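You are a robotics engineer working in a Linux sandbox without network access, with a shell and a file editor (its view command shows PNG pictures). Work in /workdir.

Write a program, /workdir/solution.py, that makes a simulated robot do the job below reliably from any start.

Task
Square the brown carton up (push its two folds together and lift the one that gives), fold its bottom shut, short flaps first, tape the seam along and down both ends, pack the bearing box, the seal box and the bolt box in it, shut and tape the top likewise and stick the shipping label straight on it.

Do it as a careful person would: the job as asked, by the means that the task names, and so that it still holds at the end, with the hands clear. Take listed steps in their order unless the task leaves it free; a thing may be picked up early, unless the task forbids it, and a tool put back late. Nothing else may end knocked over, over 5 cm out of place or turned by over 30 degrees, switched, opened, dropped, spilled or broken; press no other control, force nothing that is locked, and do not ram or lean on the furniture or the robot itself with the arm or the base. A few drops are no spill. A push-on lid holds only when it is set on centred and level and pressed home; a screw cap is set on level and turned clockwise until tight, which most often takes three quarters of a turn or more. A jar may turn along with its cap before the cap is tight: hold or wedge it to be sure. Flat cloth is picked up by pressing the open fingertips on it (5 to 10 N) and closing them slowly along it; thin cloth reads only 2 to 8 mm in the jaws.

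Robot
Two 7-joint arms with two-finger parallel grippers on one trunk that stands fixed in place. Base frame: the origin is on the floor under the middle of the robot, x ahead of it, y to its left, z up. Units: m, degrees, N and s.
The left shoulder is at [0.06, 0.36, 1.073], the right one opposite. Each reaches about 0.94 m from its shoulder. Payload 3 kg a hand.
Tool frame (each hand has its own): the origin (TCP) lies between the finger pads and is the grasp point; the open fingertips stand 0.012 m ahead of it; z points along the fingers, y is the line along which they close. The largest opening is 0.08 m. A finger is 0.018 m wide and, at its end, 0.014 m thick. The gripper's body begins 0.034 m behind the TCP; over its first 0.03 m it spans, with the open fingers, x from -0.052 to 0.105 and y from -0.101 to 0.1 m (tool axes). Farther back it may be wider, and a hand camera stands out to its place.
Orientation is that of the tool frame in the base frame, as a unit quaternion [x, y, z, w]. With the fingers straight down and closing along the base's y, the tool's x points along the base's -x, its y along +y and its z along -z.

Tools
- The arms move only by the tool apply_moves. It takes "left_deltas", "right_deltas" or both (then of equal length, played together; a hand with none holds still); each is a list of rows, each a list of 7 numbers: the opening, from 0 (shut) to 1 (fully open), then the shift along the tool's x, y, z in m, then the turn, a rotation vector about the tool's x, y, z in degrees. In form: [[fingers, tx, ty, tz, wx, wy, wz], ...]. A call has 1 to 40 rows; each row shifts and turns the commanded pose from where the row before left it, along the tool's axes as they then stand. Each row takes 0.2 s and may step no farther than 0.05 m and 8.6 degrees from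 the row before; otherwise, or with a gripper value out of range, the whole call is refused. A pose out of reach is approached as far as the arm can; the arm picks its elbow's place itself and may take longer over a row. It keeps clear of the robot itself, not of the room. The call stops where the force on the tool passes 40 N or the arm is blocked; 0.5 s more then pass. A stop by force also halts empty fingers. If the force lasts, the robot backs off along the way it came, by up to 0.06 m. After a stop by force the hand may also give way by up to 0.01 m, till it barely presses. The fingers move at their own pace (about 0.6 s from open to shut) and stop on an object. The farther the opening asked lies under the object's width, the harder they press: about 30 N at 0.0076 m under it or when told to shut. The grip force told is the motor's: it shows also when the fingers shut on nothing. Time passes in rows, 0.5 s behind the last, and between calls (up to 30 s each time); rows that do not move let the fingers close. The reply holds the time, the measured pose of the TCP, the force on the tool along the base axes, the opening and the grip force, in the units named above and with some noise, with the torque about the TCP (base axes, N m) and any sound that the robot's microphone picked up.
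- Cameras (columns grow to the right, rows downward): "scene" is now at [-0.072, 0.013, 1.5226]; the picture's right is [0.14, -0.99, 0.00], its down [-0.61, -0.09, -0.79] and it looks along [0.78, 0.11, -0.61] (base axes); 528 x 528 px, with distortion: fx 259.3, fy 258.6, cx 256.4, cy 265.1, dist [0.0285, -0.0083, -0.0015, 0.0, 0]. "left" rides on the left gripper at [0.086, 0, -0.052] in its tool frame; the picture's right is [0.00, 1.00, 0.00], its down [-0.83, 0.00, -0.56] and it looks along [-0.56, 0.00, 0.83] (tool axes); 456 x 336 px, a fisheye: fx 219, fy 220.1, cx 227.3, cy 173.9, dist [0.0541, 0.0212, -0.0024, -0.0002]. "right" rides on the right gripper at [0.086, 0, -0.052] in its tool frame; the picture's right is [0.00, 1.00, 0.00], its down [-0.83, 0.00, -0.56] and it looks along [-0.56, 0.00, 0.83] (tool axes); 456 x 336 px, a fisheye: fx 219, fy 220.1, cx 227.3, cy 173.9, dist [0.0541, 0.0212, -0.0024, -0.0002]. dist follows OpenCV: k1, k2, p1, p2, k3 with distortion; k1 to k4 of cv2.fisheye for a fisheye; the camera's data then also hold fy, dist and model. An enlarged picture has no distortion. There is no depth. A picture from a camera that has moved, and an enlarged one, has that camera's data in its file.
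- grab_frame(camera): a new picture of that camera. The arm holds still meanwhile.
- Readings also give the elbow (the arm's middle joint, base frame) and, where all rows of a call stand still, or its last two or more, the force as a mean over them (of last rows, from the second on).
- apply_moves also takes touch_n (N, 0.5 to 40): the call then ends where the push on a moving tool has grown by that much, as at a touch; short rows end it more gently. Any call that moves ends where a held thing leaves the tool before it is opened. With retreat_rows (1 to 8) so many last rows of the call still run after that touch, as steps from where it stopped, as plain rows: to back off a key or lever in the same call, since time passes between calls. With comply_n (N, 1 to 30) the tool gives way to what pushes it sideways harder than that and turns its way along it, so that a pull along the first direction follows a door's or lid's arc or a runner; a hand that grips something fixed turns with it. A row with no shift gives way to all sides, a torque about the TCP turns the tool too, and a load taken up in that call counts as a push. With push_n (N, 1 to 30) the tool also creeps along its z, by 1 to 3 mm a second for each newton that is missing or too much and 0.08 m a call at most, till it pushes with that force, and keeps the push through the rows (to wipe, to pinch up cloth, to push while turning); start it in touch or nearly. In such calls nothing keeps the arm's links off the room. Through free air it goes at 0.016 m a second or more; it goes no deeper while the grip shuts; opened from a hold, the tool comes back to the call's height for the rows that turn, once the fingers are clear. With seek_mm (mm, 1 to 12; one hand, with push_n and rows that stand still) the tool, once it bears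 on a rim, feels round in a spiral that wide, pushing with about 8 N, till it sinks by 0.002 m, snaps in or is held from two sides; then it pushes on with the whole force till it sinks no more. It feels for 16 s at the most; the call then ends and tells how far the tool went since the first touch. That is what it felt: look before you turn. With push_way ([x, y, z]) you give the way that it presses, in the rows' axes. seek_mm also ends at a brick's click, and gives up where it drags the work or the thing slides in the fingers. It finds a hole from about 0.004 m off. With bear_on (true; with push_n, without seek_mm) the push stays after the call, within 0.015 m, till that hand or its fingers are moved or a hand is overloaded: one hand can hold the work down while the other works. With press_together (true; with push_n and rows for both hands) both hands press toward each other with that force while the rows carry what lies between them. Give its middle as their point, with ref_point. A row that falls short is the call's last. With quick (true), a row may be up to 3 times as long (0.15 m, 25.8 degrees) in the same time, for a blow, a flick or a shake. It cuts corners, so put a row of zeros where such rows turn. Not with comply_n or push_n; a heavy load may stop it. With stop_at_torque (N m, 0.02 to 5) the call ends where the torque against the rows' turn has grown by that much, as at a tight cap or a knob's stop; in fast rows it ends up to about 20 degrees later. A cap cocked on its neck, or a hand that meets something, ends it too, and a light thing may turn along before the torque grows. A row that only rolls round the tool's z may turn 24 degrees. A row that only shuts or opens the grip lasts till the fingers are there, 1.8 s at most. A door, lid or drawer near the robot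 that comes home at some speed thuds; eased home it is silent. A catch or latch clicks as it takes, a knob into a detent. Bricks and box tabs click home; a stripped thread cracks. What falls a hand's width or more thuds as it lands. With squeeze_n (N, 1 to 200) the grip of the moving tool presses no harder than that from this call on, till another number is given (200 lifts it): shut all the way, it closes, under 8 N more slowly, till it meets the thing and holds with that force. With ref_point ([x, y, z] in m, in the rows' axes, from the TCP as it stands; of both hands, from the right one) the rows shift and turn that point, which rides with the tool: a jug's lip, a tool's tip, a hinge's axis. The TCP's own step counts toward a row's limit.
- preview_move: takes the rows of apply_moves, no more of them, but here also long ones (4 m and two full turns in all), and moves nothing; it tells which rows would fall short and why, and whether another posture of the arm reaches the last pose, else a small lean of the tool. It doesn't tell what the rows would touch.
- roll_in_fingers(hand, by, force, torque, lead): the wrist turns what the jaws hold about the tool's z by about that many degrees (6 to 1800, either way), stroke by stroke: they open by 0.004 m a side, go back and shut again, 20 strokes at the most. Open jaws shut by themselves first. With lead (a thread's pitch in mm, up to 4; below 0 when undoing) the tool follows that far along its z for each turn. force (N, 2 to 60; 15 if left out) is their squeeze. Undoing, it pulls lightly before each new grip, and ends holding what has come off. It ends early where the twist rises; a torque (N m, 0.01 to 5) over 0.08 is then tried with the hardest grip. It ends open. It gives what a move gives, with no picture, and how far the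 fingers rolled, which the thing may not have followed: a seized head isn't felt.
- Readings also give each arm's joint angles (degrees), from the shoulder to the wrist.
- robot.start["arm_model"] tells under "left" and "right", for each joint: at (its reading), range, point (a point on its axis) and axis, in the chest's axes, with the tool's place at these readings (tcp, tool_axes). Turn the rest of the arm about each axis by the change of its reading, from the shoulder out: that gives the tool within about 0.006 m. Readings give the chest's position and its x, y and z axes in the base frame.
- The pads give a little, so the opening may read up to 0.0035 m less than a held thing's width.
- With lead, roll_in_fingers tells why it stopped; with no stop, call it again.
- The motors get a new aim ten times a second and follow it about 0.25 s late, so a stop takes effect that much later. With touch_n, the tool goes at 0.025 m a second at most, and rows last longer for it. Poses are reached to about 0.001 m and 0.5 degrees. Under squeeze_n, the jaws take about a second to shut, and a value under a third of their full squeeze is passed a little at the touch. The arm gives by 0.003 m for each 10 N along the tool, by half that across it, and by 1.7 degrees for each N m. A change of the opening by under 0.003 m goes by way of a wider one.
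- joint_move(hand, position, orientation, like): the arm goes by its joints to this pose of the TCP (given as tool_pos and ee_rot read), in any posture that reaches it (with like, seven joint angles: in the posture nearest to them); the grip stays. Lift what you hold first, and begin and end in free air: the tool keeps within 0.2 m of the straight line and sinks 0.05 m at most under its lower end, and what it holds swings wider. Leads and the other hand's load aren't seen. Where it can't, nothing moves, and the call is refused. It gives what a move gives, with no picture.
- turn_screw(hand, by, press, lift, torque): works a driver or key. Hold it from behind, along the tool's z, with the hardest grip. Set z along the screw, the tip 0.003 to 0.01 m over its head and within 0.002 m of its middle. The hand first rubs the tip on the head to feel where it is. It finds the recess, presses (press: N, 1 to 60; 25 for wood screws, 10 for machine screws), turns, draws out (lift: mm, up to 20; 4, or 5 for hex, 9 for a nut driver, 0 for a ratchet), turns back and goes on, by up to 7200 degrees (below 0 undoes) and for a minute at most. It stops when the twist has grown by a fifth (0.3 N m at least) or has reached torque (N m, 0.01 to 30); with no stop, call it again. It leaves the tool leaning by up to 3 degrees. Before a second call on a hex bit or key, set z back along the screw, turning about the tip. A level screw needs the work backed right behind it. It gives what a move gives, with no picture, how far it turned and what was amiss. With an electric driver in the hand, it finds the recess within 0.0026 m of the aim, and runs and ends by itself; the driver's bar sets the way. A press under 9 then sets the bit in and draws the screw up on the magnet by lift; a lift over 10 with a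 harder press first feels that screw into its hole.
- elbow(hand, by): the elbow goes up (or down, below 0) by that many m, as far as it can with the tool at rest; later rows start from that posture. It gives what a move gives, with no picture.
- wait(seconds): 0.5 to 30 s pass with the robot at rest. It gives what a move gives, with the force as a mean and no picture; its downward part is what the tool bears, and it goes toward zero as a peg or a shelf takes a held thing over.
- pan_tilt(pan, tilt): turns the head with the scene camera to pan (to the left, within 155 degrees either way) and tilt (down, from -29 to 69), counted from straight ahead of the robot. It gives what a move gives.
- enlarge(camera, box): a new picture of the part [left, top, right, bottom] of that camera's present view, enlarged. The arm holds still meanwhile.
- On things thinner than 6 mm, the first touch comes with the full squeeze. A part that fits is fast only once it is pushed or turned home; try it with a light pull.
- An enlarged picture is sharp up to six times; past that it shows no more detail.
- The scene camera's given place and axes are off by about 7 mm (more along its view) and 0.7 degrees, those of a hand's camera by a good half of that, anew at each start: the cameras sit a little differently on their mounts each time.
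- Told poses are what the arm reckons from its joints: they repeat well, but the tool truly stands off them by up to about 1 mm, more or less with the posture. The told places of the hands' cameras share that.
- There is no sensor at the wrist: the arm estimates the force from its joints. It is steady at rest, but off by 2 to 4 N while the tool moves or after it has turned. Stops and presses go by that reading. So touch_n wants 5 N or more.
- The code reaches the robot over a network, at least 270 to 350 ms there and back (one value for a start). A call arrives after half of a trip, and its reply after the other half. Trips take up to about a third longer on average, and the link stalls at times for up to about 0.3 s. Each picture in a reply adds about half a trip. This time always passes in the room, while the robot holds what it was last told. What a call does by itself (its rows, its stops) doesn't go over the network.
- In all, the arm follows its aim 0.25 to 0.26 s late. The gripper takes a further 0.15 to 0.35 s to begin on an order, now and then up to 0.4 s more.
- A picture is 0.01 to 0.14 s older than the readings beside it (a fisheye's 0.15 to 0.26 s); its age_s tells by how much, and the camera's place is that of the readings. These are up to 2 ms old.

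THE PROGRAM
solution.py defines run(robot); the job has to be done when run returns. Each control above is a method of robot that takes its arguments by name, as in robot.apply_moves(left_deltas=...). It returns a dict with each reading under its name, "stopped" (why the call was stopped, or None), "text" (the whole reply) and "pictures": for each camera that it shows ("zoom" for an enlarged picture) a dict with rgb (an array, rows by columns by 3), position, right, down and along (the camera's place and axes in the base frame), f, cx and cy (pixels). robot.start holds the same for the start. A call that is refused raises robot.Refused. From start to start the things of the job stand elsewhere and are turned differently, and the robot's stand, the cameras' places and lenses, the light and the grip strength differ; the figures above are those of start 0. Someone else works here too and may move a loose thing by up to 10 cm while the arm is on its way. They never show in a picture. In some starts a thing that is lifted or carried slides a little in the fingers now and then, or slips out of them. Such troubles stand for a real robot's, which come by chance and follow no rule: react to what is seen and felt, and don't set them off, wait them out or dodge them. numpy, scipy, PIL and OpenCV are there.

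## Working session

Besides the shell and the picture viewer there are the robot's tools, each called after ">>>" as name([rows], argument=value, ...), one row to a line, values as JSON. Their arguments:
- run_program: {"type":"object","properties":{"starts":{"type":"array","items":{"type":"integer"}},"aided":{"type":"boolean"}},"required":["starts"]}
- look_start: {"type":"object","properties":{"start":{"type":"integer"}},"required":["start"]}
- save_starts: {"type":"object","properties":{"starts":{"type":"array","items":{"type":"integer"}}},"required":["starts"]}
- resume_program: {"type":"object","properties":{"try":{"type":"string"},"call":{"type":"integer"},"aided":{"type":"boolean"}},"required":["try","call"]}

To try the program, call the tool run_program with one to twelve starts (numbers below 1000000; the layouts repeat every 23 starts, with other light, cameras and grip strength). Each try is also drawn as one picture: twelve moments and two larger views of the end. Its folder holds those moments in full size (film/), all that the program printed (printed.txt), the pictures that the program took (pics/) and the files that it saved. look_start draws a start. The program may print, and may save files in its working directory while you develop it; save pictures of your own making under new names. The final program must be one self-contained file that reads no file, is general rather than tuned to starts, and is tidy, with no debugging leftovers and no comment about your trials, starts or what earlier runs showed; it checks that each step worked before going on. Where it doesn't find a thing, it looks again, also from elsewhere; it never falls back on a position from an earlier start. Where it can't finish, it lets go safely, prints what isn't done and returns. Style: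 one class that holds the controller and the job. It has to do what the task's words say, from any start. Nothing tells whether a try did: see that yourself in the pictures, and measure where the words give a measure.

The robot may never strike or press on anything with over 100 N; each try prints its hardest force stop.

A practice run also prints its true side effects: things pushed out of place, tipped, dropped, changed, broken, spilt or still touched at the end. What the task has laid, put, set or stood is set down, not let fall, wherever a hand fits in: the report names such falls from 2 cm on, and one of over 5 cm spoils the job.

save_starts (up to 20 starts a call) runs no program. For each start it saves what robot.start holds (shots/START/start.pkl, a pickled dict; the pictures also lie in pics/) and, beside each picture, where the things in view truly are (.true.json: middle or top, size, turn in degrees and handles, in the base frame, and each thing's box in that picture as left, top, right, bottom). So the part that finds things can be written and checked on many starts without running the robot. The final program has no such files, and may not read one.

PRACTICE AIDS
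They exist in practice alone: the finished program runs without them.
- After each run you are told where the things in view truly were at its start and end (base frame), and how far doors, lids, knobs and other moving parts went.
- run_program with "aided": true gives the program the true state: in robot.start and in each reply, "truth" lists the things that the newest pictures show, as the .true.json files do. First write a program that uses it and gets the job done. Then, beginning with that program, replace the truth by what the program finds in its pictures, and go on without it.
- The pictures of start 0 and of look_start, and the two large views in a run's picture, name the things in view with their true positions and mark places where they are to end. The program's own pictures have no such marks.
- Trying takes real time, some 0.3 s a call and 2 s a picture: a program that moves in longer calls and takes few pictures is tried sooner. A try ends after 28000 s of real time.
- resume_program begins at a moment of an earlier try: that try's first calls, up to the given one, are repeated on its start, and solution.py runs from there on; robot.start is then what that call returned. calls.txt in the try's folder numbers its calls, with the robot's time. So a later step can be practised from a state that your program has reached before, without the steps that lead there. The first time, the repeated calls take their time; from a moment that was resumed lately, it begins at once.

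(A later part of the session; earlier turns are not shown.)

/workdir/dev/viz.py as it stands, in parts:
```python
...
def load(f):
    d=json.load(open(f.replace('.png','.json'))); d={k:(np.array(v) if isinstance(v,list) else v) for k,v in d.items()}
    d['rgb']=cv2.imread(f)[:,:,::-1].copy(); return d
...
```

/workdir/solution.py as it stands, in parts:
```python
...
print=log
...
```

View /workdir/start0/pics/000_scene.png

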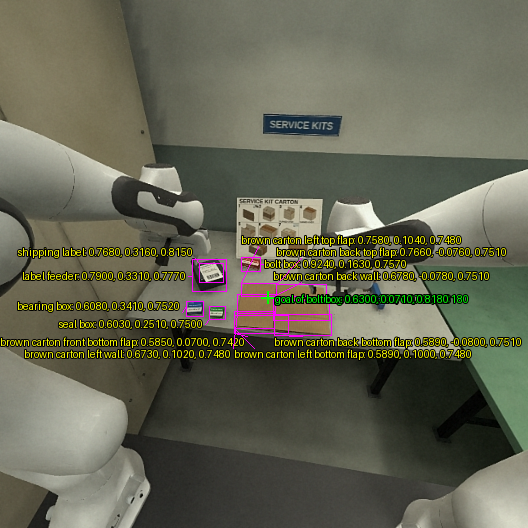

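```bash
cd /workdir; ls runs/018_start9 runs/037_start9; cat dev/e6.py; for r in 031 032 033 035 037; do echo "== $r"; cat runs/${r}_start9/log.txt | cut -c1-190 | head -36; done
```

```text
runs/018_start9:
calls.txt
film
film.png
log.txt
printed.txt
solution.py

runs/037_start9:
calls.txt
film
film.png
log.txt
pics
printed.txt
solution.py
def run(robot):
    b=B(robot); x=0.73; yM=-0.015
    square(b,x,yM,132); b.carton()
    b.upd(robot.wait(seconds=5)); b.show()
    play2(b,[opening(a,x,yM) for a in range(129,95,-3)]); b.carton(); b.show()
    K=A([96,level(96),20,7,.004],[90,35,0,0,.002],[84,15,-10,0,0],[80,0,-15,0,0])
    for k0,k1 in zip(K,K[1:]):
        play2(b,[pinch(k[0],k[1],x,yM,0.003,k[2],k[3],k[4]) for k in np.linspace(k0,k1,9)[1:]]); b.carton(); b.show(); b.scene_zoom(A(x,yM,0.83),60)
    for a in (74,68,60):
        play2(b,[pinch(a,0,x,yM+(80-a)*0.0017,0.003,-15)]*2); b.carton()
    b.go(left=b.pose('left')[0]+A(0,0.03,0.08),right=b.pose('right')[0]+A(0,-0.03,0.05),v=0.02); b.carton()
    b.upd(robot.wait(seconds=5));  b.scene_zoom(A(x,yM,0.83),60); b.carton()
    for k,t in b.truth.items():
        if 'wall' in k or k=='brown carton': print(t)
== 031
     l q[  4  49  39  78 -32  65 -67] el[0.3351 0.2861 1.232 ] r q[-16  26  41 119  14  19 -59] el[ 0.2619 -0.3618  1.3301]
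near back t 182.2 | l p[ 0.6786 -0.0298  0.9243] e[-0.9 -1.4  1.4] F[-3.4  4.9  8.6] o0.0798 | r p[ 0.6455 -0.1119  0.9383] e[-0.3  0.5 -0.2] F[ 1.5  3.5 12.6] o0.08
    walls 87.8 87.8 bot LRFB [94.2, 92.7, 83.5, -0.6] top [0.0, None, 3.5, -1.7] [[0.63, -0.146, 0.866], -26.0, 90]
at far t 185.7 | l p[0.7018 0.0037 1.0091] e[-0.3  0.7 -0.8] F[-3.2  6.4  5.3] o0.08 | r p[ 0.6461 -0.1111  0.934 ] e[-0.3  0.   0.1] F[-0.8  1.1 14.2] o0.08
    walls 87.8 87.8 bot LRFB [89.7, 89.7, 90.0, -0.6] top [0.0, None, 3.2, -0.5] [[0.631, -0.146, 0.866], -26.0, 90]
far 0 t 187.4 | l p[0.7016 0.0033 1.0016] e[-0.5  0.3  2.7] F[-4.1  6.9 13.4] o0.0798 | r p[ 0.6461 -0.1111  0.934 ] e[-0.3  0.   0.1] F[ 0.5  2.8 14. ] o0.08
    walls 87.8 87.8 bot LRFB [89.7, 89.7, 90.0, -0.5] top [0.0, None, 3.2, -0.5] [[0.631, -0.146, 0.866], -26.0, 90]
far 10 t 189.1 | l p[ 0.6963 -0.0076  1.001 ] e[-0.3  0.6  2.6] F[-5.6 10.2 14.2] o0.0798 | r p[ 0.646  -0.1114  0.9339] e[-0.4 -0.3 -0. ] F[ 1.6  1.  13.2] o0.08
    walls 87.8 87.8 bot LRFB [89.7, 89.7, 90.0, 8.3] top [0.0, None, 3.4, -0.7] [[0.631, -0.146, 0.866], -26.0, 90]
far 35 t 190.8 | l p[ 0.6839 -0.0338  0.991 ] e[0.2 0.9 3.1] F[-4.8  9.1 13.5] o0.0798 | r p[ 0.6459 -0.1115  0.9339] e[-0.5 -0.4 -0. ] F[-1.   0.8 14.2] o0.08
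    walls 87.8 87.8 bot LRFB [89.7, 89.7, 90.0, 31.7] top [0.0, None, 3.5, -0.8] [[0.63, -0.147, 0.866], -26.0, 90]
far 65 t 192.4 | l p[ 0.6724 -0.0575  0.962 ] e[-0.3 -0.3  1.5] F[-2.9  6.6 11.6] o0.0798 | r p[ 0.6462 -0.1109  0.934 ] e[-0.2  0.2  0.1] F[-0.4  1.9 13.7] o0.08
    walls 87.8 87.8 bot LRFB [89.7, 89.7, 90.0, 62.8] top [0.0, None, 3.0, -0.3] [[0.631, -0.146, 0.866], -26.0, 90]
far 80 t 194.1 | l p[ 0.6684 -0.0659  0.9461] e[0.5 1.2 1.7] F[-1.7  9.3 10.2] o0.0798 | r p[ 0.6459 -0.1118  0.9338] e[-0.5 -0.7 -0.1] F[-2.5  0.6 13.6] o0.08
    walls 87.7 87.7 bot LRFB [89.7, 89.7, 90.0, 77.4] top [0.0, None, 3.6, -0.6] [[0.63, -0.147, 0.866], -26.0, 90]
   TEXT ['stopped in row 4 (left hand): the force on the tool passed its limit at 40 N (the readings are from after the stop) (hand on the other arm); the commanded pose is now the measured 
     l q[  3  50  43  75 -23  63 -73] el[0.339 0.288 1.228] r q[-36  33  59 127  24   8 -76] el[ 0.271  -0.4249  1.3133]
far 92 t 196.0 | l p[ 0.6697 -0.0679  0.9467] e[0. 0. 0.] F[-2.7  8.4  6.5] o0.0798 | r p[ 0.6451 -0.1148  0.9343] e[0. 0. 0.] F[-1.   0.6  9.9] o0.08
    walls 87.8 87.8 bot LRFB [89.7, 89.6, 89.4, 76.7] top [0.0, None, 5.1, -1.6] [[0.63, -0.149, 0.866], -26.0, 90]
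right off t 200.7 | l p[ 0.6697 -0.0684  0.9474] e[ 0.  -0.5  0.7] F[-4.4  5.6  8.7] o0.08 | r p[ 0.6017 -0.3602  1.0498] e[ 1.7 -0.2 -0.2] F[1.1 0.  3. ] o0.08
    walls 88.2 88.2 bot LRFB [88.4, 89.2, 52.2, 76.4] top [0.0, None, 1.8, 0.4] [[0.629, -0.151, 0.866], -27.0, 90]
shut t 203.5 | l p[ 0.6654 -0.0731  0.9314] e[ 0.4 -0.1  2.3] F[-2.4  8.5  9.3] o0.0 | r p[ 0.6007 -0.3601  1.0496] e[ 0.7 -0.1 -0.4] F[-0.5  0.9  2.8] o0.08
    walls 87.5 87.5 bot LRFB [89.7, 89.7, 52.2, 90.0] top [0.0, None, 1.8, 0.4] [[0.642, -0.159, 0.866], -27.0, 90]
twisted t 206.8 | l p[ 0.6208 -0.052   0.9312] e[ 0.7 -0.9  2.1] F[1.7 2.5 5.6] o0.0 | r p[ 0.6007 -0.3599  1.0496] e[ 0.7  0.1 -0.4] F[ 0.3 -1.1  2.3] o0.08
    walls 87.7 87.7 bot LRFB [89.7, 89.7, 52.2, 90.0] top [0.0, None, 1.3, -0.0] [[0.706, -0.092, 0.866], 52.0, 90]
long held t 208.6 | l p[ 0.6052 -0.0444  0.934 ] e[ 0.3 -0.7  2.2] F[0.6 1.6 5.9] o0.0 | r p[ 0.6007 -0.3599  1.0496] e[ 0.7  0.1 -0.4] F[-0.4  0.3  0.5] o0.08
    walls 87.7 87.7 bot LRFB [89.7, 89.7, 52.4, 90.0] top [0.0, None, 0.1, 4.4] [[0.696, -0.088, 0.866], 51.0, 90]
== 032
     l q[  2  51  44  76 -22  63 -73] el[0.3401 0.2931 1.227 ] r q[-33  32  57 126  24   9 -74] el[ 0.2699 -0.4158  1.3171]
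free t 196.0 | l p[ 0.6809 -0.0397  1.0038] e[-0.7 -0.8 -2.3] F[-2.9  6.2  3.3] o0.08 | r p[ 0.6279 -0.1473  1.0003] e[-0.4  0.4 -3.4] F[0.7 1.4 4.7] o0.08
    walls 88.3 88.3 bot LRFB [88.3, 87.6, 52.0, 37.6] top [0.0, 0.0, 2.0, 0.1] [[0.63, -0.15, 0.866], -26.0, 90]
above t 201.1 | l p[ 0.5997 -0.0474  1.0273] e[-0.5 -0.4 -2.2] F[0.3 2.2 2.4] o0.0478 | r p[ 0.6008 -0.3598  1.0467] e[ 0.8  0.2 -3.3] F[-0.7  1.   3.4] o0.08
    walls 88.3 88.3 bot LRFB [88.3, 87.6, 52.0, 37.6] top [0.0, 0.0, 2.0, 0.1] [[0.63, -0.15, 0.866], -26.0, 90]
long held t 204.0 | l p[ 0.599  -0.0502  0.9389] e[-1.2 -3.2  9.4] F[-1.7  5.1 22.2] o0.049 | r p[ 0.6002 -0.3598  1.0472] e[ 0.2  0.2 -2.8] F[-3.  -0.1  2.9] o0.08
    walls 89.8 89.8 bot LRFB [89.4, 89.4, 75.3, 86.0] top [0.0, 0.0, 1.7, -0.2] [[0.643, -0.129, 0.866], -28.0, 90]
picked t 216.1 | l p[ 0.5993 -0.05    0.9378] e[-0.9 -3.   8.3] F[-2.  4. 19.] o0.049 | r p[ 0.7237 -0.3783  0.8662] e[-0.4  0.3 -2.8] F[ 1.7  0.8 -2.3] o0.022
    walls 89.8 89.8 bot LRFB [89.5, 89.4, 77.7, 86.9] top [0.0, 0.0, 1.9, -0.3] [[0.643, -0.129, 0.866], -28.0, 90]
rolled t 221.0 | l p[ 0.5993 -0.0501  0.9376] e[-0.9 -3.1  8.1] F[-1.8  3.3 20.2] o0.049 | r p[ 0.6998 -0.3201  1.0273] e[-0.2 -0.1 -2.7] F[-5.4  0.2  1.6] o0.022
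    walls 89.8 89.8 bot LRFB [89.5, 89.4, 78.1, 87.1] top [0.0, 0.0, 2.0, -0.3] [[0.643, -0.129, 0.866], -28.0, 90]
upright t 225.6 | l p[ 0.5994 -0.05    0.9377] e[-0.8 -3.   8.2] F[-2.2  3.2 18.1] o0.049 | r p[ 0.9225 -0.2031  0.9822] e[ 0.2  1.  -2.1] F[-6.1  0.  -4.5] o0.022
    walls 89.7 89.8 bot LRFB [89.5, 89.4, 78.4, 87.1] top [0.0, 0.0, 2.0, -0.1] [[0.643, -0.129, 0.866], -28.0, 90]
== 033
     l q[ 14  26  24 112 -29  25  32] el[0.2531 0.2771 1.323 ] r q[-24  80  60  52  44  45 106] el[ 0.3799 -0.4248  1.0881]
long held t 231.5 | l p[ 0.6117 -0.0278  0.9334] e[-0.5 -2.3  4.9] F[ 1.1  2.7 12.3] o0.0357 | r p[ 0.9227 -0.2034  0.9814] e[ 0.1 -0.3 -2.7] F[-5.3 -0.8 -4.6] o0.022
    walls 89.8 89.8 bot LRFB [90.0, 90.0, 90.3, 89.1] top [0.0, None, 0.7, 0.5] [[0.639, -0.145, 0.866], -25.0, 90]
near wall t 232.6 | l p[ 0.6118 -0.0278  0.9332] e[-0.4 -2.3  4.7] F[-0.2  4.3 12.7] o0.0357 | r p[ 0.9199 -0.1901  0.9818] e[ 0.1 -1.  -2.5] F[-6.6 -0.8 -4.4] o0.022
    walls 89.8 89.8 bot LRFB [90.0, 90.0, 90.3, 89.7] top [0.0, None, 0.7, 0.5] [[0.639, -0.145, 0.866], -25.0, 90]
[-0.121 -0.045 40.   ] t 234.1 | l p[ 0.6118 -0.0278  0.9332] e[-0.4 -2.3  4.7] F[-0.6  4.5 13.1] o0.0357 | r p[ 0.9076 -0.1828  0.9822] e[ 0.1 -0.3 -2.1] F[-7.4  1.4 -4.2] o0.022
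    walls 89.8 89.8 bot LRFB [90.0, 90.0, 90.3, 89.7] top [0.0, None, 0.7, 0.5] [[0.639, -0.145, 0.866], -25.0, 90]
   TEXT ['heard: rip']
     l q[ 11  26  24 112 -29  26  28] el[0.2569 0.2859 1.3221] r q[-28  77  63  64  48  37 100] el[ 0.374  -0.4449  1.107 ]
[-0.117 -0.045 40.   ] t 235.1 | l p[ 0.6116 -0.0279  0.9331] e[-0.6 -2.4  4.6] F[-1.1  4.9 13.3] o0.0357 | r p[ 0.9049 -0.1827  0.9831] e[ 1.  -2.1 -1.2] F[-0.7 -3.1 -3.8] o0.022
    walls 89.8 89.8 bot LRFB [90.0, 90.0, 90.3, 89.8] top [0.0, None, 0.7, 0.4] [[0.638, -0.145, 0.866], -25.0, 90]
   TEXT ['heard: rip']
     l q[ 11  26  24 112 -29  26  28] el[0.2569 0.2859 1.3221] r q[-29  76  65  65  46  36 103] el[ 0.3711 -0.4491  1.117 ]
[-0.117 -0.02  40.   ] t 237.0 | l p[ 0.6116 -0.0279  0.9331] e[-0.6 -2.4  4.6] F[-2.1  3.9 13.9] o0.0357 | r p[ 0.9051 -0.1827  1.0074] e[ 1.2 -2.1 -1.9] F[-3.5 -1.6 -5.3] o0.022
    walls 89.8 89.8 bot LRFB [90.0, 90.0, 90.3, 89.8] top [0.0, None, 0.7, 0.4] [[0.638, -0.145, 0.866], -25.0, 90]
   TEXT ['heard: rip']
     l q[ 11  26  24 112 -29  26  28] el[0.2569 0.2859 1.3221] r q[-30  74  65  66  47  36 105] el[ 0.3699 -0.4491  1.1269]
[-0.117  0.    40.   ] t 238.7 | l p[ 0.6116 -0.0279  0.9331] e[-0.6 -2.4  4.6] F[-1.9  3.6 14.4] o0.0357 | r p[ 0.9053 -0.1826  1.0268] e[ 1.4 -2.  -2.5] F[-4.  -1.5 -4.3] o0.022
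    walls 89.8 89.8 bot LRFB [90.0, 90.0, 90.3, 89.8] top [0.0, None, 0.7, 0.4] [[0.638, -0.145, 0.866], -25.0, 90]
   TEXT ['heard: rip']
     l q[ 11  26  24 112 -29  26  28] el[0.2569 0.2859 1.3221] r q[-32  72  68  71  48  32 100] el[ 0.362 -0.461  1.144]
[-0.113  0.009 35.   ] t 240.8 | l p[ 0.6117 -0.0279  0.9331] e[-0.5 -2.4  4.6] F[-1.5  3.6 14.1] o0.0357 | r p[ 0.8915 -0.1742  1.0478] e[ 0.2 -0.3 -2.1] F[-6.9 -0.5 -3.9] o0.022
    walls 89.8 89.8 bot LRFB [90.0, 90.0, 90.3, 89.8] top [0.0, None, 0.7, 0.4] [[0.638, -0.145, 0.866], -25.0, 90]
[-0.105  0.012 30.   ] t 242.7 | l p[ 0.6117 -0.0279  0.933 ] e[-0.5 -2.4  4.5] F[-0.9  3.7 13.6] o0.0357 | r p[ 0.8757 -0.1655  1.0627] e[ 1.5 -0.7 -0.9] F[-3.6 -1.1 -0.1] o0.022
    walls 89.8 89.8 bot LRFB [90.0, 90.0, 90.3, 90.3] top [0.0, None, 0.7, 0.4] [[0.638, -0.145, 0.866], -25.0, 90]
   TEXT ['heard: rip, rip']
     l q[ 11  26  24 112 -29  26  28] el[0.258  0.286  1.3219] r q[-46  70  85  99  55  13  65] el[ 0.3269 -0.5191  1.1728]
[-0.06   0.012 10.   ] t 247.7 | l p[ 0.6117 -0.0279  0.933 ] e[-0.5 -2.4  4.5] F[-1.1  4.8 12.1] o0.036 | r p[ 0.7888 -0.1197  1.0947] e[ 1.3 -1.  -0.4] F[-5.8 -0.8  3. ] o0.022
    walls 89.8 89.8 bot LRFB [90.0, 90.0, 90.3, 90.3] top [0.0, None, 0.7, 0.4] [[0.638, -0.145, 0.866], -25.0, 90]
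   TEXT ['heard: rip, rip, rip, rip']
     l q[ 11  26  24 112 -29  26  28] el[0.258  0.286  1.3219] r q[-50  82  97 114  54  -4  48] el[ 0.3233 -0.545   1.1298]
[0.    0.012 0.   ] t 252.4 | l p[ 0.6116 -0.0279  0.933 ] e[-0.6 -2.4  4.5] F[-1.6  4.9 11.3] o0.036 | r p[ 0.71   -0.0777  1.1044] e[ 1.9 -1.2  0.9] F[-6.4 -0.3  1.3] o0.022
    walls 89.8 89.8 bot LRFB [90.0, 90.0, 90.3, 90.3] top [0.0, None, 0.7, 0.4] [[0.638, -0.145, 0.866], -25.0, 90]
== 035
     l q[-11  -2  17 116   0  66  -3] el[0.1321 0.3491 1.391 ] r q[-46  42  74 110 102  30  32] el[ 0.2749 -0.4668  1.2941]
left holds t 266.4 | l p[ 0.6963 -0.0192  0.9339] e[0.3 1.5 4.8] F[-3.2  9.9 13.6] o0.08 | r p[ 0.7098 -0.0777  1.1047] e[ 1.7 -1.2  1.2] F[-9.  -0.3  1.8] o0.022
    walls 89.8 None bot LRFB [90.0, None, 90.3, 90.3] top [0.0, None, 3.0, -0.2] [[0.635, -0.146, 0.866], -26.0, 90]
   TEXT ['heard: rip, rip']
     l q[  0  50  34  76  11  61 -98] el[0.3459 0.3141 1.223 ] r q[-52  32  82 122 121  33   4] el[ 0.2331 -0.4479  1.3361]
[  0.05    0.012 -15.   ] t 271.3 | l p[ 0.6961 -0.0197  0.9338] e[0.1 1.  4.7] F[-3.8  9.5 12.7] o0.08 | r p[ 0.6244 -0.0323  1.1085] e[ 1.4 -1.1  2.4] F[-5.  -1.  -0.6] o0.022
    walls 89.8 None bot LRFB [90.0, None, 90.3, 90.3] top [0.0, None, 3.6, -0.7] [[0.635, -0.146, 0.866], -26.0, 90]
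   TEXT ['heard: rip, rip, rip']
     l q[  0  50  34  76  11  61 -98] el[0.3459 0.3141 1.223 ] r q[-60  21  94 134 138  40 -17] el[ 0.1849 -0.41    1.3708]
[  0.1     0.012 -30.   ] t 276.2 | l p[ 0.6962 -0.0198  0.9338] e[0.2 0.9 4.7] F[-3.3  9.  12.2] o0.08 | r p[0.5404 0.0119 1.0997] e[ 1.7 -1.7  3.1] F[-7.5 -1.8  0.2] o0.022
    walls 89.8 None bot LRFB [90.0, None, 90.2, 90.3] top [0.0, None, 3.5, -0.8] [[0.635, -0.146, 0.866], -26.0, 90]
[  0.1115   0.008  -40.    ] t 279.0 | l p[ 0.6962 -0.0198  0.9338] e[0.2 0.9 4.7] F[-2.8  9.4 12.5] o0.08 | r p[0.5047 0.0314 1.0833] e[ 1.1 -0.9  3.5] F[-8.8 -1.8  1.7] o0.022
    walls 89.8 None bot LRFB [90.0, None, 90.2, 90.3] top [0.0, None, 3.5, -0.8] [[0.635, -0.146, 0.866], -26.0, 90]
[  0.1165   0.     -48.    ] t 281.3 | l p[ 0.6967 -0.0201  0.9338] e[0.7 0.6 4.7] F[-0.4  7.6 12.5] o0.0798 | r p[0.4802 0.045  1.0639] e[-0.6  0.6  5.8] F[-10.5   1.9   5.3] o0.022
    walls 89.8 None bot LRFB [90.0, None, 90.2, 90.3] top [0.0, None, 3.1, -0.7] [[0.635, -0.147, 0.866], -26.0, 90]
   TEXT ['heard: rip']
     l q[  0  50  34  76  11  61 -98] el[0.347  0.3141 1.223 ] r q[-41  13  79 142 150  53 -45] el[ 0.179  -0.3561  1.3771]
[  0.1165  -0.025  -52.    ] t 283.6 | l p[ 0.6969 -0.0203  0.9339] e[0.9 0.4 4.8] F[-0.9  7.2 12.4] o0.0792 | r p[0.4725 0.0484 1.0295] e[ 0.2 -0.5  4.3] F[-8.4  0.8  0.7] o0.022
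    walls 89.8 None bot LRFB [89.9, None, 90.2, 90.2] top [0.0, None, 2.8, -0.6] [[0.636, -0.147, 0.866], -25.0, 90]
[  0.1165  -0.05   -52.    ] t 285.4 | l p[ 0.6969 -0.0203  0.9339] e[0.9 0.4 4.8] F[-0.4  7.7 12.9] o0.0792 | r p[0.4723 0.0489 1.0041] e[-0.   0.   3.9] F[-6.8  0.8  1.3] o0.022
    walls 89.8 None bot LRFB [89.9, None, 90.2, 90.2] top [0.0, None, 2.8, -0.6] [[0.636, -0.147, 0.866], -25.0, 90]
   TEXT ['heard: snap']
     l q[  0  50  34  76  11  61 -98] el[0.347  0.3141 1.223 ] r q[-40  19  76 140 146  51 -38] el[ 0.207  -0.3782  1.3639]
[  0.1185  -0.05   -42.    ] t 288.1 | l p[ 0.6968 -0.0202  0.9339] e[0.8 0.5 4.8] F[-1.1  7.4 12.6] o0.0792 | r p[0.4933 0.0381 1.0231] e[0.7 0.  4.5] F[-9.4 -0.7 -0.7] o0.022
    walls 89.8 None bot LRFB [89.9, None, 90.2, 90.2] top [0.0, None, 2.6, -0.6] [[0.636, -0.147, 0.866], -25.0, 90]
[  0.1205  -0.05   -36.    ] t 289.9 | l p[ 0.6968 -0.0202  0.9339] e[0.8 0.5 4.8] F[-2.3  7.9 13.5] o0.0795 | r p[0.5062 0.031  1.0308] e[ 0.8 -0.3  3.3] F[-11.    2.    1.9] o0.022
    walls 89.8 None bot LRFB [89.9, None, 90.2, 90.2] top [0.0, None, 2.6, -0.5] [[0.636, -0.147, 0.866], -25.0, 90]
[  0.1225  -0.05   -30.    ] t 291.6 | l p[ 0.6968 -0.0202  0.9339] e[0.8 0.5 4.8] F[-0.3  6.5 12.1] o0.0792 | r p[0.5194 0.0243 1.0389] e[0.6 0.1 4.3] F[-10.8   2.7   2. ] o0.022
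    walls 89.8 None bot LRFB [89.9, None, 90.2, 90.2] top [0.0, None, 2.6, -0.5] [[0.636, -0.147, 0.866], -25.0, 90]
[  0.1255  -0.05   -22.    ] t 293.5 | l p[ 0.6969 -0.0203  0.9339] e[0.9 0.4 4.8] F[ 0.5  6.9 13.2] o0.0792 | r p[0.5361 0.0162 1.0465] e[-1.2  1.9  5.4] F[-13.2   3.    5.8] o0.0223
    walls 89.8 None bot LRFB [89.9, None, 90.2, 90.2] top [0.0, None, 2.5, -0.6] [[0.636, -0.147, 0.866], -25.0, 90]
[  0.1595  -0.04   -22.    ] t 296.0 | l p[ 0.6968 -0.0203  0.9339] e[0.8 0.4 4.8] F[-1.4  6.4 13.5] o0.0792 | r p[0.5089 0.0294 1.0549] e[ 1.6 -0.9  3.8] F[-4.9 -1.3 -2.1] o0.022
    walls 89.8 None bot LRFB [89.9, None, 90.2, 90.2] top [0.0, None, 2.4, -0.5] [[0.636, -0.147, 0.866], -25.0, 90]
away t 297.3 | l p[ 0.6967 -0.0202  0.9339] e[0.7 0.5 4.8] F[-1.3  7.4 13. ] o0.0792 | r p[0.4735 0.0483 1.116 ] e[ 2.  -1.   4.9] F[-7.7  1.1 -0.4] o0.022
    walls 89.8 None bot LRFB [89.9, None, 90.2, 90.2] top [0.0, None, 2.1, -0.4] [[0.636, -0.147, 0.866], -25.0, 90]
away t 301.1 | l p[ 0.6965 -0.0202  0.9339] e[0.5 0.5 4.8] F[-2.5  5.6 14.9] o0.0795 | r p[ 0.7996 -0.125   1.1904] e[ 3.2 -1.6 -1.1] F[-6.  -1.8 -1. ] o0.022
== 037
     l q[  0  50  34  76  11  61 -98] el[0.3461 0.3141 1.223 ] r q[-61  16  98 138 144  44 -29] el[ 0.1689 -0.3888  1.3791]
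left t 280.1 | l p[ 0.6961 -0.02    0.9339] e[0.1 0.7 8.8] F[-2.7  9.4 19.1] o0.08 | r p[0.5045 0.0316 1.0835] e[-0.1  0.3  0.2] F[-7.8  0.2  1.7] o0.022
[  0.1255   0.008  -50.    ] t 283.0 | l p[ 0.6962 -0.0199  0.9339] e[0.2 0.8 8.8] F[-2.9  8.  19.3] o0.08 | r p[0.4687 0.0505 1.063 ] e[ 0.1 -0.4  0.7] F[-6.5 -0.8 -1.1] o0.022
[  0.1255  -0.012  -60.    ] t 285.9 | l p[ 0.6962 -0.0201  0.9339] e[0.2 0.6 8.8] F[-5.3  9.1 20.1] o0.0798 | r p[0.4482 0.0612 1.0215] e[-0.7 -0.1  0.9] F[-6.2 -0.2  0.2] o0.022
[  0.1215  -0.012  -60.    ] t 286.9 | l p[ 0.6962 -0.0202  0.9339] e[0.2 0.5 8.8] F[-5.6  9.5 21. ] o0.0798 | r p[0.4515 0.0601 1.0215] e[-1.   0.7  0.9] F[-8.  -1.3  0.8] o0.022
[  0.1195  -0.012  -60.    ] t 288.0 | l p[ 0.6963 -0.0205  0.9339] e[0.3 0.2 8.8] F[-4.9  8.6 20.3] o0.0798 | r p[0.4531 0.059  1.0216] e[-1.1  0.5  1. ] F[-8.1 -1.1  1.3] o0.022
   TEXT ['heard: rip']
     l q[  0  50  34  76  11  61 -98] el[0.3468 0.3138 1.2221] r q[-59 -11 101 146 158  64 -37] el[ 0.09   -0.253   1.3799]
[  0.1175  -0.012  -60.    ] t 289.1 | l p[ 0.6966 -0.0205  0.9337] e[0.6 0.2 8.6] F[-4.2  8.2 20. ] o0.0798 | r p[0.4542 0.0582 1.0214] e[-1.8  0.6  0.8] F[-8.8  0.4  2.2] o0.022
[  0.1155  -0.012  -60.    ] t 290.2 | l p[ 0.6967 -0.0207  0.9337] e[0.7 0.  8.6] F[-4.1  8.7 20.6] o0.0798 | r p[0.456  0.057  1.0219] e[-1.8  0.4  1.3] F[-10.7   1.4   1.9] o0.022
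   TEXT ['heard: rip']
     l q[  0  50  34  76  11  61 -98] el[0.3468 0.3138 1.2221] r q[-60 -12 101 146 158  64 -36] el[ 0.0899 -0.2502  1.3789]
[  0.1135  -0.012  -60.    ] t 291.3 | l p[ 0.6969 -0.0207  0.9337] e[0.9 0.  8.6] F[-2.7  8.  20.2] o0.0798 | r p[0.4574 0.0569 1.0211] e[-2.1  1.2  0.5] F[-11.    2.9   2.4] o0.0223
[  0.1135  -0.02   -60.    ] t 292.6 | l p[ 0.6969 -0.0207  0.9337] e[0.9 0.  8.6] F[-3.1  8.  20.5] o0.0798 | r p[0.4577 0.0567 1.0129] e[-1.8  1.   0.3] F[-11.4   1.8   1.7] o0.0223
[  0.1135  -0.028  -60.    ] t 293.9 | l p[ 0.697  -0.0206  0.9337] e[1.  0.1 8.6] F[-2.7  7.7 20.5] o0.0798 | r p[0.4574 0.0568 1.0051] e[-2.1  1.1  0.5] F[-11.6   0.8   0.6] o0.0223
   TEXT ['heard: rip']
     l q[  0  50  34  76  11  61 -98] el[0.3468 0.3138 1.2221] r q[-66 -19 108 146 161  69 -33] el[ 0.0789 -0.211   1.3631]
[  0.1135  -0.036  -60.    ] t 295.2 | l p[ 0.697  -0.0206  0.9337] e[1.  0.1 8.6] F[-2.8  7.7 20.9] o0.0798 | r p[0.4571 0.0571 0.997 ] e[-2.4  1.4  0.4] F[-10.5   0.8   1.3] o0.0223
[  0.1135  -0.044  -60.    ] t 296.5 | l p[ 0.697  -0.0206  0.9337] e[1.  0.1 8.6] F[-3.1  8.2 20.8] o0.0798 | r p[0.457  0.0571 0.9894] e[-2.5  1.4  0.8] F[-9.6  0.6  2.4] o0.0223
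[  0.1135  -0.052  -60.    ] t 297.8 | l p[ 0.697  -0.0206  0.9337] e[1.  0.1 8.6] F[-2.5  7.6 20.8] o0.0798 | r p[0.4572 0.0569 0.981 ] e[-2.3  1.2  0.4] F[-10.8   1.5   2.3] o0.0223
[  0.1135  -0.06   -60.    ] t 299.0 | l p[ 0.697  -0.0206  0.9337] e[1.  0.1 8.6] F[-2.4  8.5 21.7] o0.0798 | r p[0.4568 0.0568 0.9726] e[-2.7  1.1  0. ] F[-8.   1.3  2.5] o0.0223
[  0.1135  -0.068  -60.    ] t 300.3 | l p[ 0.6971 -0.0206  0.9337] e[1.1 0.1 8.6] F[-3.1  7.7 22.2] o0.0798 | r p[0.4573 0.057  0.9649] e[-2.2  1.3  0.3] F[-10.2   1.9   0.5] o0.0223
[  0.1135  -0.076  -60.    ] t 301.6 | l p[ 0.6971 -0.0206  0.9337] e[1.1 0.1 8.6] F[-2.7  8.2 22.5] o0.0798 | r p[0.4567 0.0572 0.9569] e[-2.8  1.5  0.3] F[-10.1   0.1   2.7] o0.0223
[  0.1155  -0.055  -56.    ] t 303.9 | l p[ 0.6971 -0.0206  0.9337] e[1.1 0.1 8.6] F[-2.4  8.4 21.8] o0.0798 | r p[0.4638 0.0532 0.9873] e[-1.4  0.5  0.6] F[-7.  -1.5  1.5] o0.0223
   TEXT ['heard: snap']
     l q[  0  50  34  76  11  61 -98] el[0.3468 0.3138 1.2221] r q[-80 -13 115 143 152  67 -15] el[ 0.1151 -0.2449  1.3738]
[  0.1175  -0.055  -40.    ] t 306.8 | l p[ 0.6971 -0.0206  0.9337] e[1.1 0.1 8.6] F[-1.7  8.5 20.9] o0.0798 | r p[0.4972 0.0358 1.0167] e[-1.1  0.7 -0.1] F[-7.9  1.1  0. ] o0.0223
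[  0.1595  -0.04   -40.    ] t 309.4 | l p[ 0.6971 -0.0206  0.9337] e[1.1 0.1 8.6] F[-2.4  8.1 21.4] o0.0798 | r p[0.4602 0.0552 1.0323] e[-1.   0.4  0.5] F[-6.2 -0.3 -1.3] o0.0223
away t 311.7 | l p[ 0.6971 -0.0201  0.9338] e[1.1 0.6 8.7] F[-2.1  5.5 20.4] o0.0798 | r p[0.4712 0.05   1.1109] e[-0.3  0.7 -0.2] F[-6.6 -0.7 -1.2] o0.022
    walls 89.8 None bot LRFB [89.8, None, 90.1, 90.1] top [0.0, None, 2.3, -0.6] [[0.636, -0.147, 0.866], -25.0, 90]
away t 315.6 | l p[ 0.697  -0.0201  0.9338] e[1.  0.6 8.7] F[-1.7  6.9 18.6] o0.0798 | r p[ 0.7968 -0.1226  1.1858] e[ 0.4  0.8 -5.7] F[-7.3 -1.4 -1.7] o0.022
    walls 89.8 None bot LRFB [89.8, None, 90.1, 90.1] top [0.0, None, 2.2, -0.6] [[0.636, -0.147, 0.866], -25.0, 90]
```

```bash
cd /workdir; grep -v walls runs/038_start9/log.txt | cut -c1-200 | head -30; grep -v walls runs/039_start9/log.txt | cut -c1-200 | head -12; tail -5 runs/038_start9/calls.txt | cut -c1-200; cat runs/038_start9/printed.txt | head; ls runs/038_start9/pics
```

```text
     l q[  0  50  34  76  11  61 -98] el[0.3471 0.3141 1.223 ] r q[-35  37  59  92  86  36  56] el[ 0.2829 -0.4298  1.3011]
left off t 319.4 | l p[0.5988 0.2483 1.0726] e[-1.2 -1.7 -7.4] F[-1.6  5.6  2.4] o0.0798 | r p[ 0.7976 -0.1238  1.186 ] e[ 0.6 -1.2  0. ] F[-7.1  1.  -1.2] o0.022
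flat t 331.6 | l p[0.5993 0.2481 1.0725] e[-0.7 -1.9 -7.5] F[-3.   4.6  2.5] o0.0798 | r p[ 0.7222 -0.3803  0.9302] e[-1.9 -1.7  1.2] F[-0.4  1.2 -1.9] o0.022
set t 337.5 | l p[0.5992 0.2481 1.0725] e[-0.8 -1.9 -7.5] F[-2.6  4.2  2.6] o0.0798 | r p[ 0.7219 -0.3796  0.7729] e[-2.2 -1.   1.9] F[-0.4 -1.1  1.3] o0.0478
{'name': 'blue tape gun', 'centre': [0.753, -0.358, 0.769], 'size': [0.307, 0.125, 0.058], 'yaw': 11.0, 'tilt': 0, 'foot_top_z': [0.74, 0.798], 'handles': [[0.664, -0.392, 0.769]]}
beside t 349.2 | l p[0.7162 0.0249 0.8684] e[-0.1 -0.2  0.4] F[-2.9  6.8  6.5] o0.0638 | r p[ 0.6199 -0.1815  0.8671] e[-0.5 -1.  -0.9] F[-1.4  1.   5.3] o0.0638
clamped t 350.7 | l p[0.7081 0.0072 0.8676] e[ 2.4  4.7 -0.4] F[ 0.2 14.9  5. ] o0.0638 | r p[ 0.6295 -0.1622  0.8679] e[-1.5 -4.3 -0.1] F[-3.1 -5.8  6.6] o0.0638
yawed t 353.4 | l p[0.6599 0.0522 0.8678] e[ 0.6  3.8 -0.2] F[-1.9 13.9  6.8] o0.0638 | r p[ 0.6602 -0.1345  0.8678] e[ 0.9 -6.1 -0.2] F[ 0.5 -9.4  8.4] o0.0641
clamped t 358.9 | l p[0.6627 0.0525 0.8665] e[ 1.   4.1 -0.8] F[-1.6 12.5  2.8] o0.0638 | r p[ 0.6627 -0.1343  0.8667] e[ 1.  -5.9 -0.6] F[ -5.  -11.3   9.1] o0.0641
tipped t 363.3 | l p[0.6593 0.0528 0.926 ] e[ 0.6  4.4 -0.7] F[-1.5 14.9  6.3] o0.0638 | r p[ 0.6587 -0.1338  0.9269] e[ 0.  -5.4  0.2] F[ 2.4 -8.   6.1] o0.0641
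down t 366.5 | l p[0.6593 0.0526 0.8501] e[ 0.6  4.2 -0.2] F[-3.6 13.1  5.1] o0.0638 | r p[ 0.6592 -0.1339  0.8508] e[ 0.5 -5.5  0.5] F[-0.8 -8.   8.5] o0.0641
free t 367.8 | l p[0.6585 0.0682 0.851 ] e[-0.2 -0.2  0.7] F[-1.5  5.8  5.7] o0.0638 | r p[ 0.6584 -0.1499  0.8507] e[-0.3 -1.5  0.4] F[-0.8  1.5  6.8] o0.0638
clamped t 375.0 | l p[0.6624 0.0526 0.8506] e[0.7 4.2 0.7] F[-1.4 11.8  3.7] o0.0638 | r p[ 0.6622 -0.1342  0.8501] e[ 0.5 -5.8  0.2] F[-4.1 -9.9  7.9] o0.0641
tipped t 379.1 | l p[0.6577 0.0525 0.8767] e[-1.   4.1  0. ] F[-2.3 16.2  4.1] o0.0638 | r p[ 0.6581 -0.1341  0.8771] e[-0.6 -5.7  0.4] F[ 1.6 -5.4  6.4] o0.0641
down t 382.0 | l p[0.6582 0.0523 0.7994] e[-0.5  3.9  0. ] F[-3.3 14.8  6.1] o0.0638 | r p[ 0.6588 -0.1341  0.7996] e[ 0.1 -5.7  0.2] F[ 0.8 -3.4  7.1] o0.0641
free t 383.3 | l p[0.658  0.0677 0.7998] e[-0.7 -0.7  0.4] F[-3.7  5.3  4.7] o0.0638 | r p[ 0.6577 -0.1496  0.7997] e[-1.  -1.2  0.3] F[0.7 1.1 7.8] o0.0638
up t 386.8 | l p[0.6577 0.1027 1.0024] e[-1.6 -0.7  0.4] F[-2.7  6.9  5.4] o0.0638 | r p[ 0.6584 -0.1836  1.0024] e[-0.9 -0.2  0.4] F[-0.3  2.1  5.7] o0.0638
inside t 394.2 | l p[0.6598 0.0159 0.9111] e[-0.2 -1.1 -0.1] F[-4.6  6.6  4.9] o0.0638 | r p[ 0.6605 -0.0989  0.9117] e[0.5 0.1 0.5] F[0.  0.  6.8] o0.0638
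spread t 397.5 | l p[0.6603 0.0786 0.8806] e[ 0.3 -0.8  2.6] F[-4.2  4.7 10.6] o0.0638 | r p[ 0.6603 -0.1613  0.8811] e[0.3 0.1 3.1] F[-4.   3.4 12.8] o0.0641
rest t 400.8 | l p[0.6589 0.047  1.0297] e[-1.1 -0.2  0.6] F[-3.8  6.4  3.3] o0.0638 | r p[ 0.6603 -0.1287  1.0293] e[0.3 0.5 0.2] F[ 1.3 -1.8  6.2] o0.0638
held t 411.1 | l p[0.6513 0.3388 0.7615] e[ 1.3 -1.2 -0.5] F[-2.8  6.3  3.1] o0.056 | r p[ 0.5508 -0.4001  1.1005] e[ 0.8 -0.1  0.5] F[ 0.8 -0.8  2.1] o0.0638
over t 415.2 | l p[ 0.6598 -0.0228  0.9906] e[-0.2 -0.8  0.6] F[-4.6  8.2  0.3] o0.056 | r p[ 0.5507 -0.3999  1.1007] e[0.7 0.1 0.7] F[1.5 1.9 4.1] o0.0638
z 0.89 t 418.7 | l p[ 0.6602 -0.0236  0.8912] e[ 0.2 -1.6  1.2] F[-4.7  6.9  1.9] o0.056 | r p[ 0.5509 -0.3998  1.1005] e[0.9 0.2 0.5] F[0.2 0.5 3.5] o0.0638
z 0.85 t 420.3 | l p[ 0.6601 -0.0235  0.8516] e[ 0.1 -1.5  1.6] F[-4.4  7.2  2.2] o0.056 | r p[ 0.5507 -0.3998  1.1005] e[0.7 0.2 0.5] F[-0.1  1.8  2.7] o0.0638
z 0.81 t 421.7 | l p[ 0.6598 -0.0235  0.811 ] e[-0.2 -1.5  1. ] F[-3.3  6.4  2.7] o0.056 | r p[ 0.5508 -0.3998  1.1005] e[0.8 0.2 0.5] F[ 1.3 -0.8  3.1] o0.0638
   TEXT ['the left forearm leant on something, up to 18 N']
     l q[ 36  65   3  59 -25  75 -41] el[0.3159 0.1659 1.1341] r q[ -8 -11   3 126   0  64 -65] el[ 0.082  -0.359   1.3988]
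set t 424.6 | l p[ 0.6617 -0.026   0.7771] e[ 1.7 -4.   7.1] F[-4.4  7.2  0. ] o0.056 | r p[ 0.5506 -0.3995  1.1008] e[0.6 0.5 0.8] F[ 2.6 -1.2  1.7] o0.0638
   TEXT ['the left forearm leant on something, up to 17 N']
154 380.8 s apply_moves
155 382.0 s apply_moves
156 383.3 s apply_moves
157 383.7 s enlarge
158 386.8 s apply_moves
200_scene.json
200_scene.png
201_zoom.json
201_zoom.png
209_zoom.json
209_zoom.png
```

```bash
cd /workdir; diff <(sed -n '/^def run/,$p' runs/018_start9/solution.py) /dev/null | cut -c3-; sed -n '/^def run/,$p' runs/019_start9/solution.py | head -3; python3 - <<'P'
import pickle
s=pickle.load(open('/workdir/shots/0/start.pkl','rb'))
print(s.keys()); print(s['arm_model']['left']); print(s['text'][:1500])
P
```

```text
9d0
def run(robot):
    b=B(robot); x=0.73; yM=-0.015
    b.cmd=dict(zip(('left','right'),opening(132,x,yM)))
    b.upd(robot.wait(seconds=25)); b.show()
    for a0 in (129,120,111,102,93):
        play2(b,[opening(a,x,yM) for a in (a0,a0-3,a0-6)]); b.show(a0-6); b.carton()
    b.go(left=b.pose('left')[0]+A(0,0.04,0.03),right=b.pose('right')[0]+A(0,-0.04,0.03),v=0.02); b.carton()
    for t in (2,5,15,30):
        b.upd(robot.wait(seconds=t)); b.show(); b.carton()
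def run(robot):
    b=B(robot); x=0.73
    b.go(left=b.pose('left')[0]+A(0,0.1,0.1),right=b.pose('right')[0]+A(0,0,0.08)); b.carton()
dict_keys(['stopped', 'text', 't', 'left_tool_pos', 'left_ee_rot', 'left_force', 'left_torque', 'left_opening', 'left_grip_force', 'left_joint angles', 'left_elbow', 'right_tool_pos', 'right_ee_rot', 'right_force', 'right_torque', 'right_opening', 'right_grip_force', 'right_joint angles', 'right_elbow', 'chest position', 'chest axes', 'head pan, tilt', 'pictures', 'arm_model'])
{'at': [0.39, -9.57, 3.38, 133.61, 0.78, 55.87, 3.14], 'range': [[-164.0, 164.0], [-99.0, 99.0], [-164.0, 164.0], [6.0, 174.0], [-164.0, 164.0], [-33.0, 179.0], [-209.0, 119.0]], 'point': [[0.06, 0.36, 0.0], [0.06, 0.36, 0.0], [0.0075, 0.3604, 0.3116], [0.0887, 0.3549, 0.3253], [0.4523, 0.3328, 0.1786], [0.4523, 0.3328, 0.1786], [0.5403, 0.3276, 0.0717]], 'axis': [[0.0, 0.0, -1.0], [0.0067, 1.0, 0.0], [0.1662, -0.0011, -0.9861], [0.0648, 0.9979, 0.0098], [-0.8271, 0.0482, 0.56], [0.0572, 0.9984, -0.0015], [-0.0013, 0.0016, 1.0]], 'slides': [False, False, False, False, False, False, False], 'tcp': [0.5404, 0.3274, -0.0283], 'tool_axes': [[-1.0, 0.0024, -0.0013], [0.0024, 1.0, -0.0016], [0.0013, -0.0016, -1.0]]}
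t: 0.0
left_tool_pos: [0.5403, 0.3276, 1.0446]
left_ee_rot: [0.001, 1.0, -0.001, 0.001]
left_force: [0.0, 0.0, 0.0]
left_torque: [0.0, 0.0, 0.0]
left_opening: 0.0799
left_grip_force: 0.1
left_joint angles: [0.4, -9.6, 3.4, 133.6, 0.8, 55.9, 3.1]
left_elbow: [0.089, 0.355, 1.398]
right_tool_pos: [0.5091, -0.1327, 1.0021]
right_ee_rot: [-0.001, 1.0, 0.0, 0.0]
right_force: [0.0, 0.0, 0.0]
right_torque: [0.0, 0.0, 0.0]
right_opening: 0.0799
right_grip_force: 0.1
right_joint angles: [22.5, -2.6, 4.3, 132.6, 0.3, 50.1, 26.6]
right_elbow: [0.12, -0.328, 1.3919]
chest position: [0.0, -0.0, 1.0731]
chest axes: [[1.0, 0.0004, 0.0], [-0.0004, 1.0, 0.0], [0.0, 0.0, 1.0]]
head pan, tilt: [8.0, 37.8]
```

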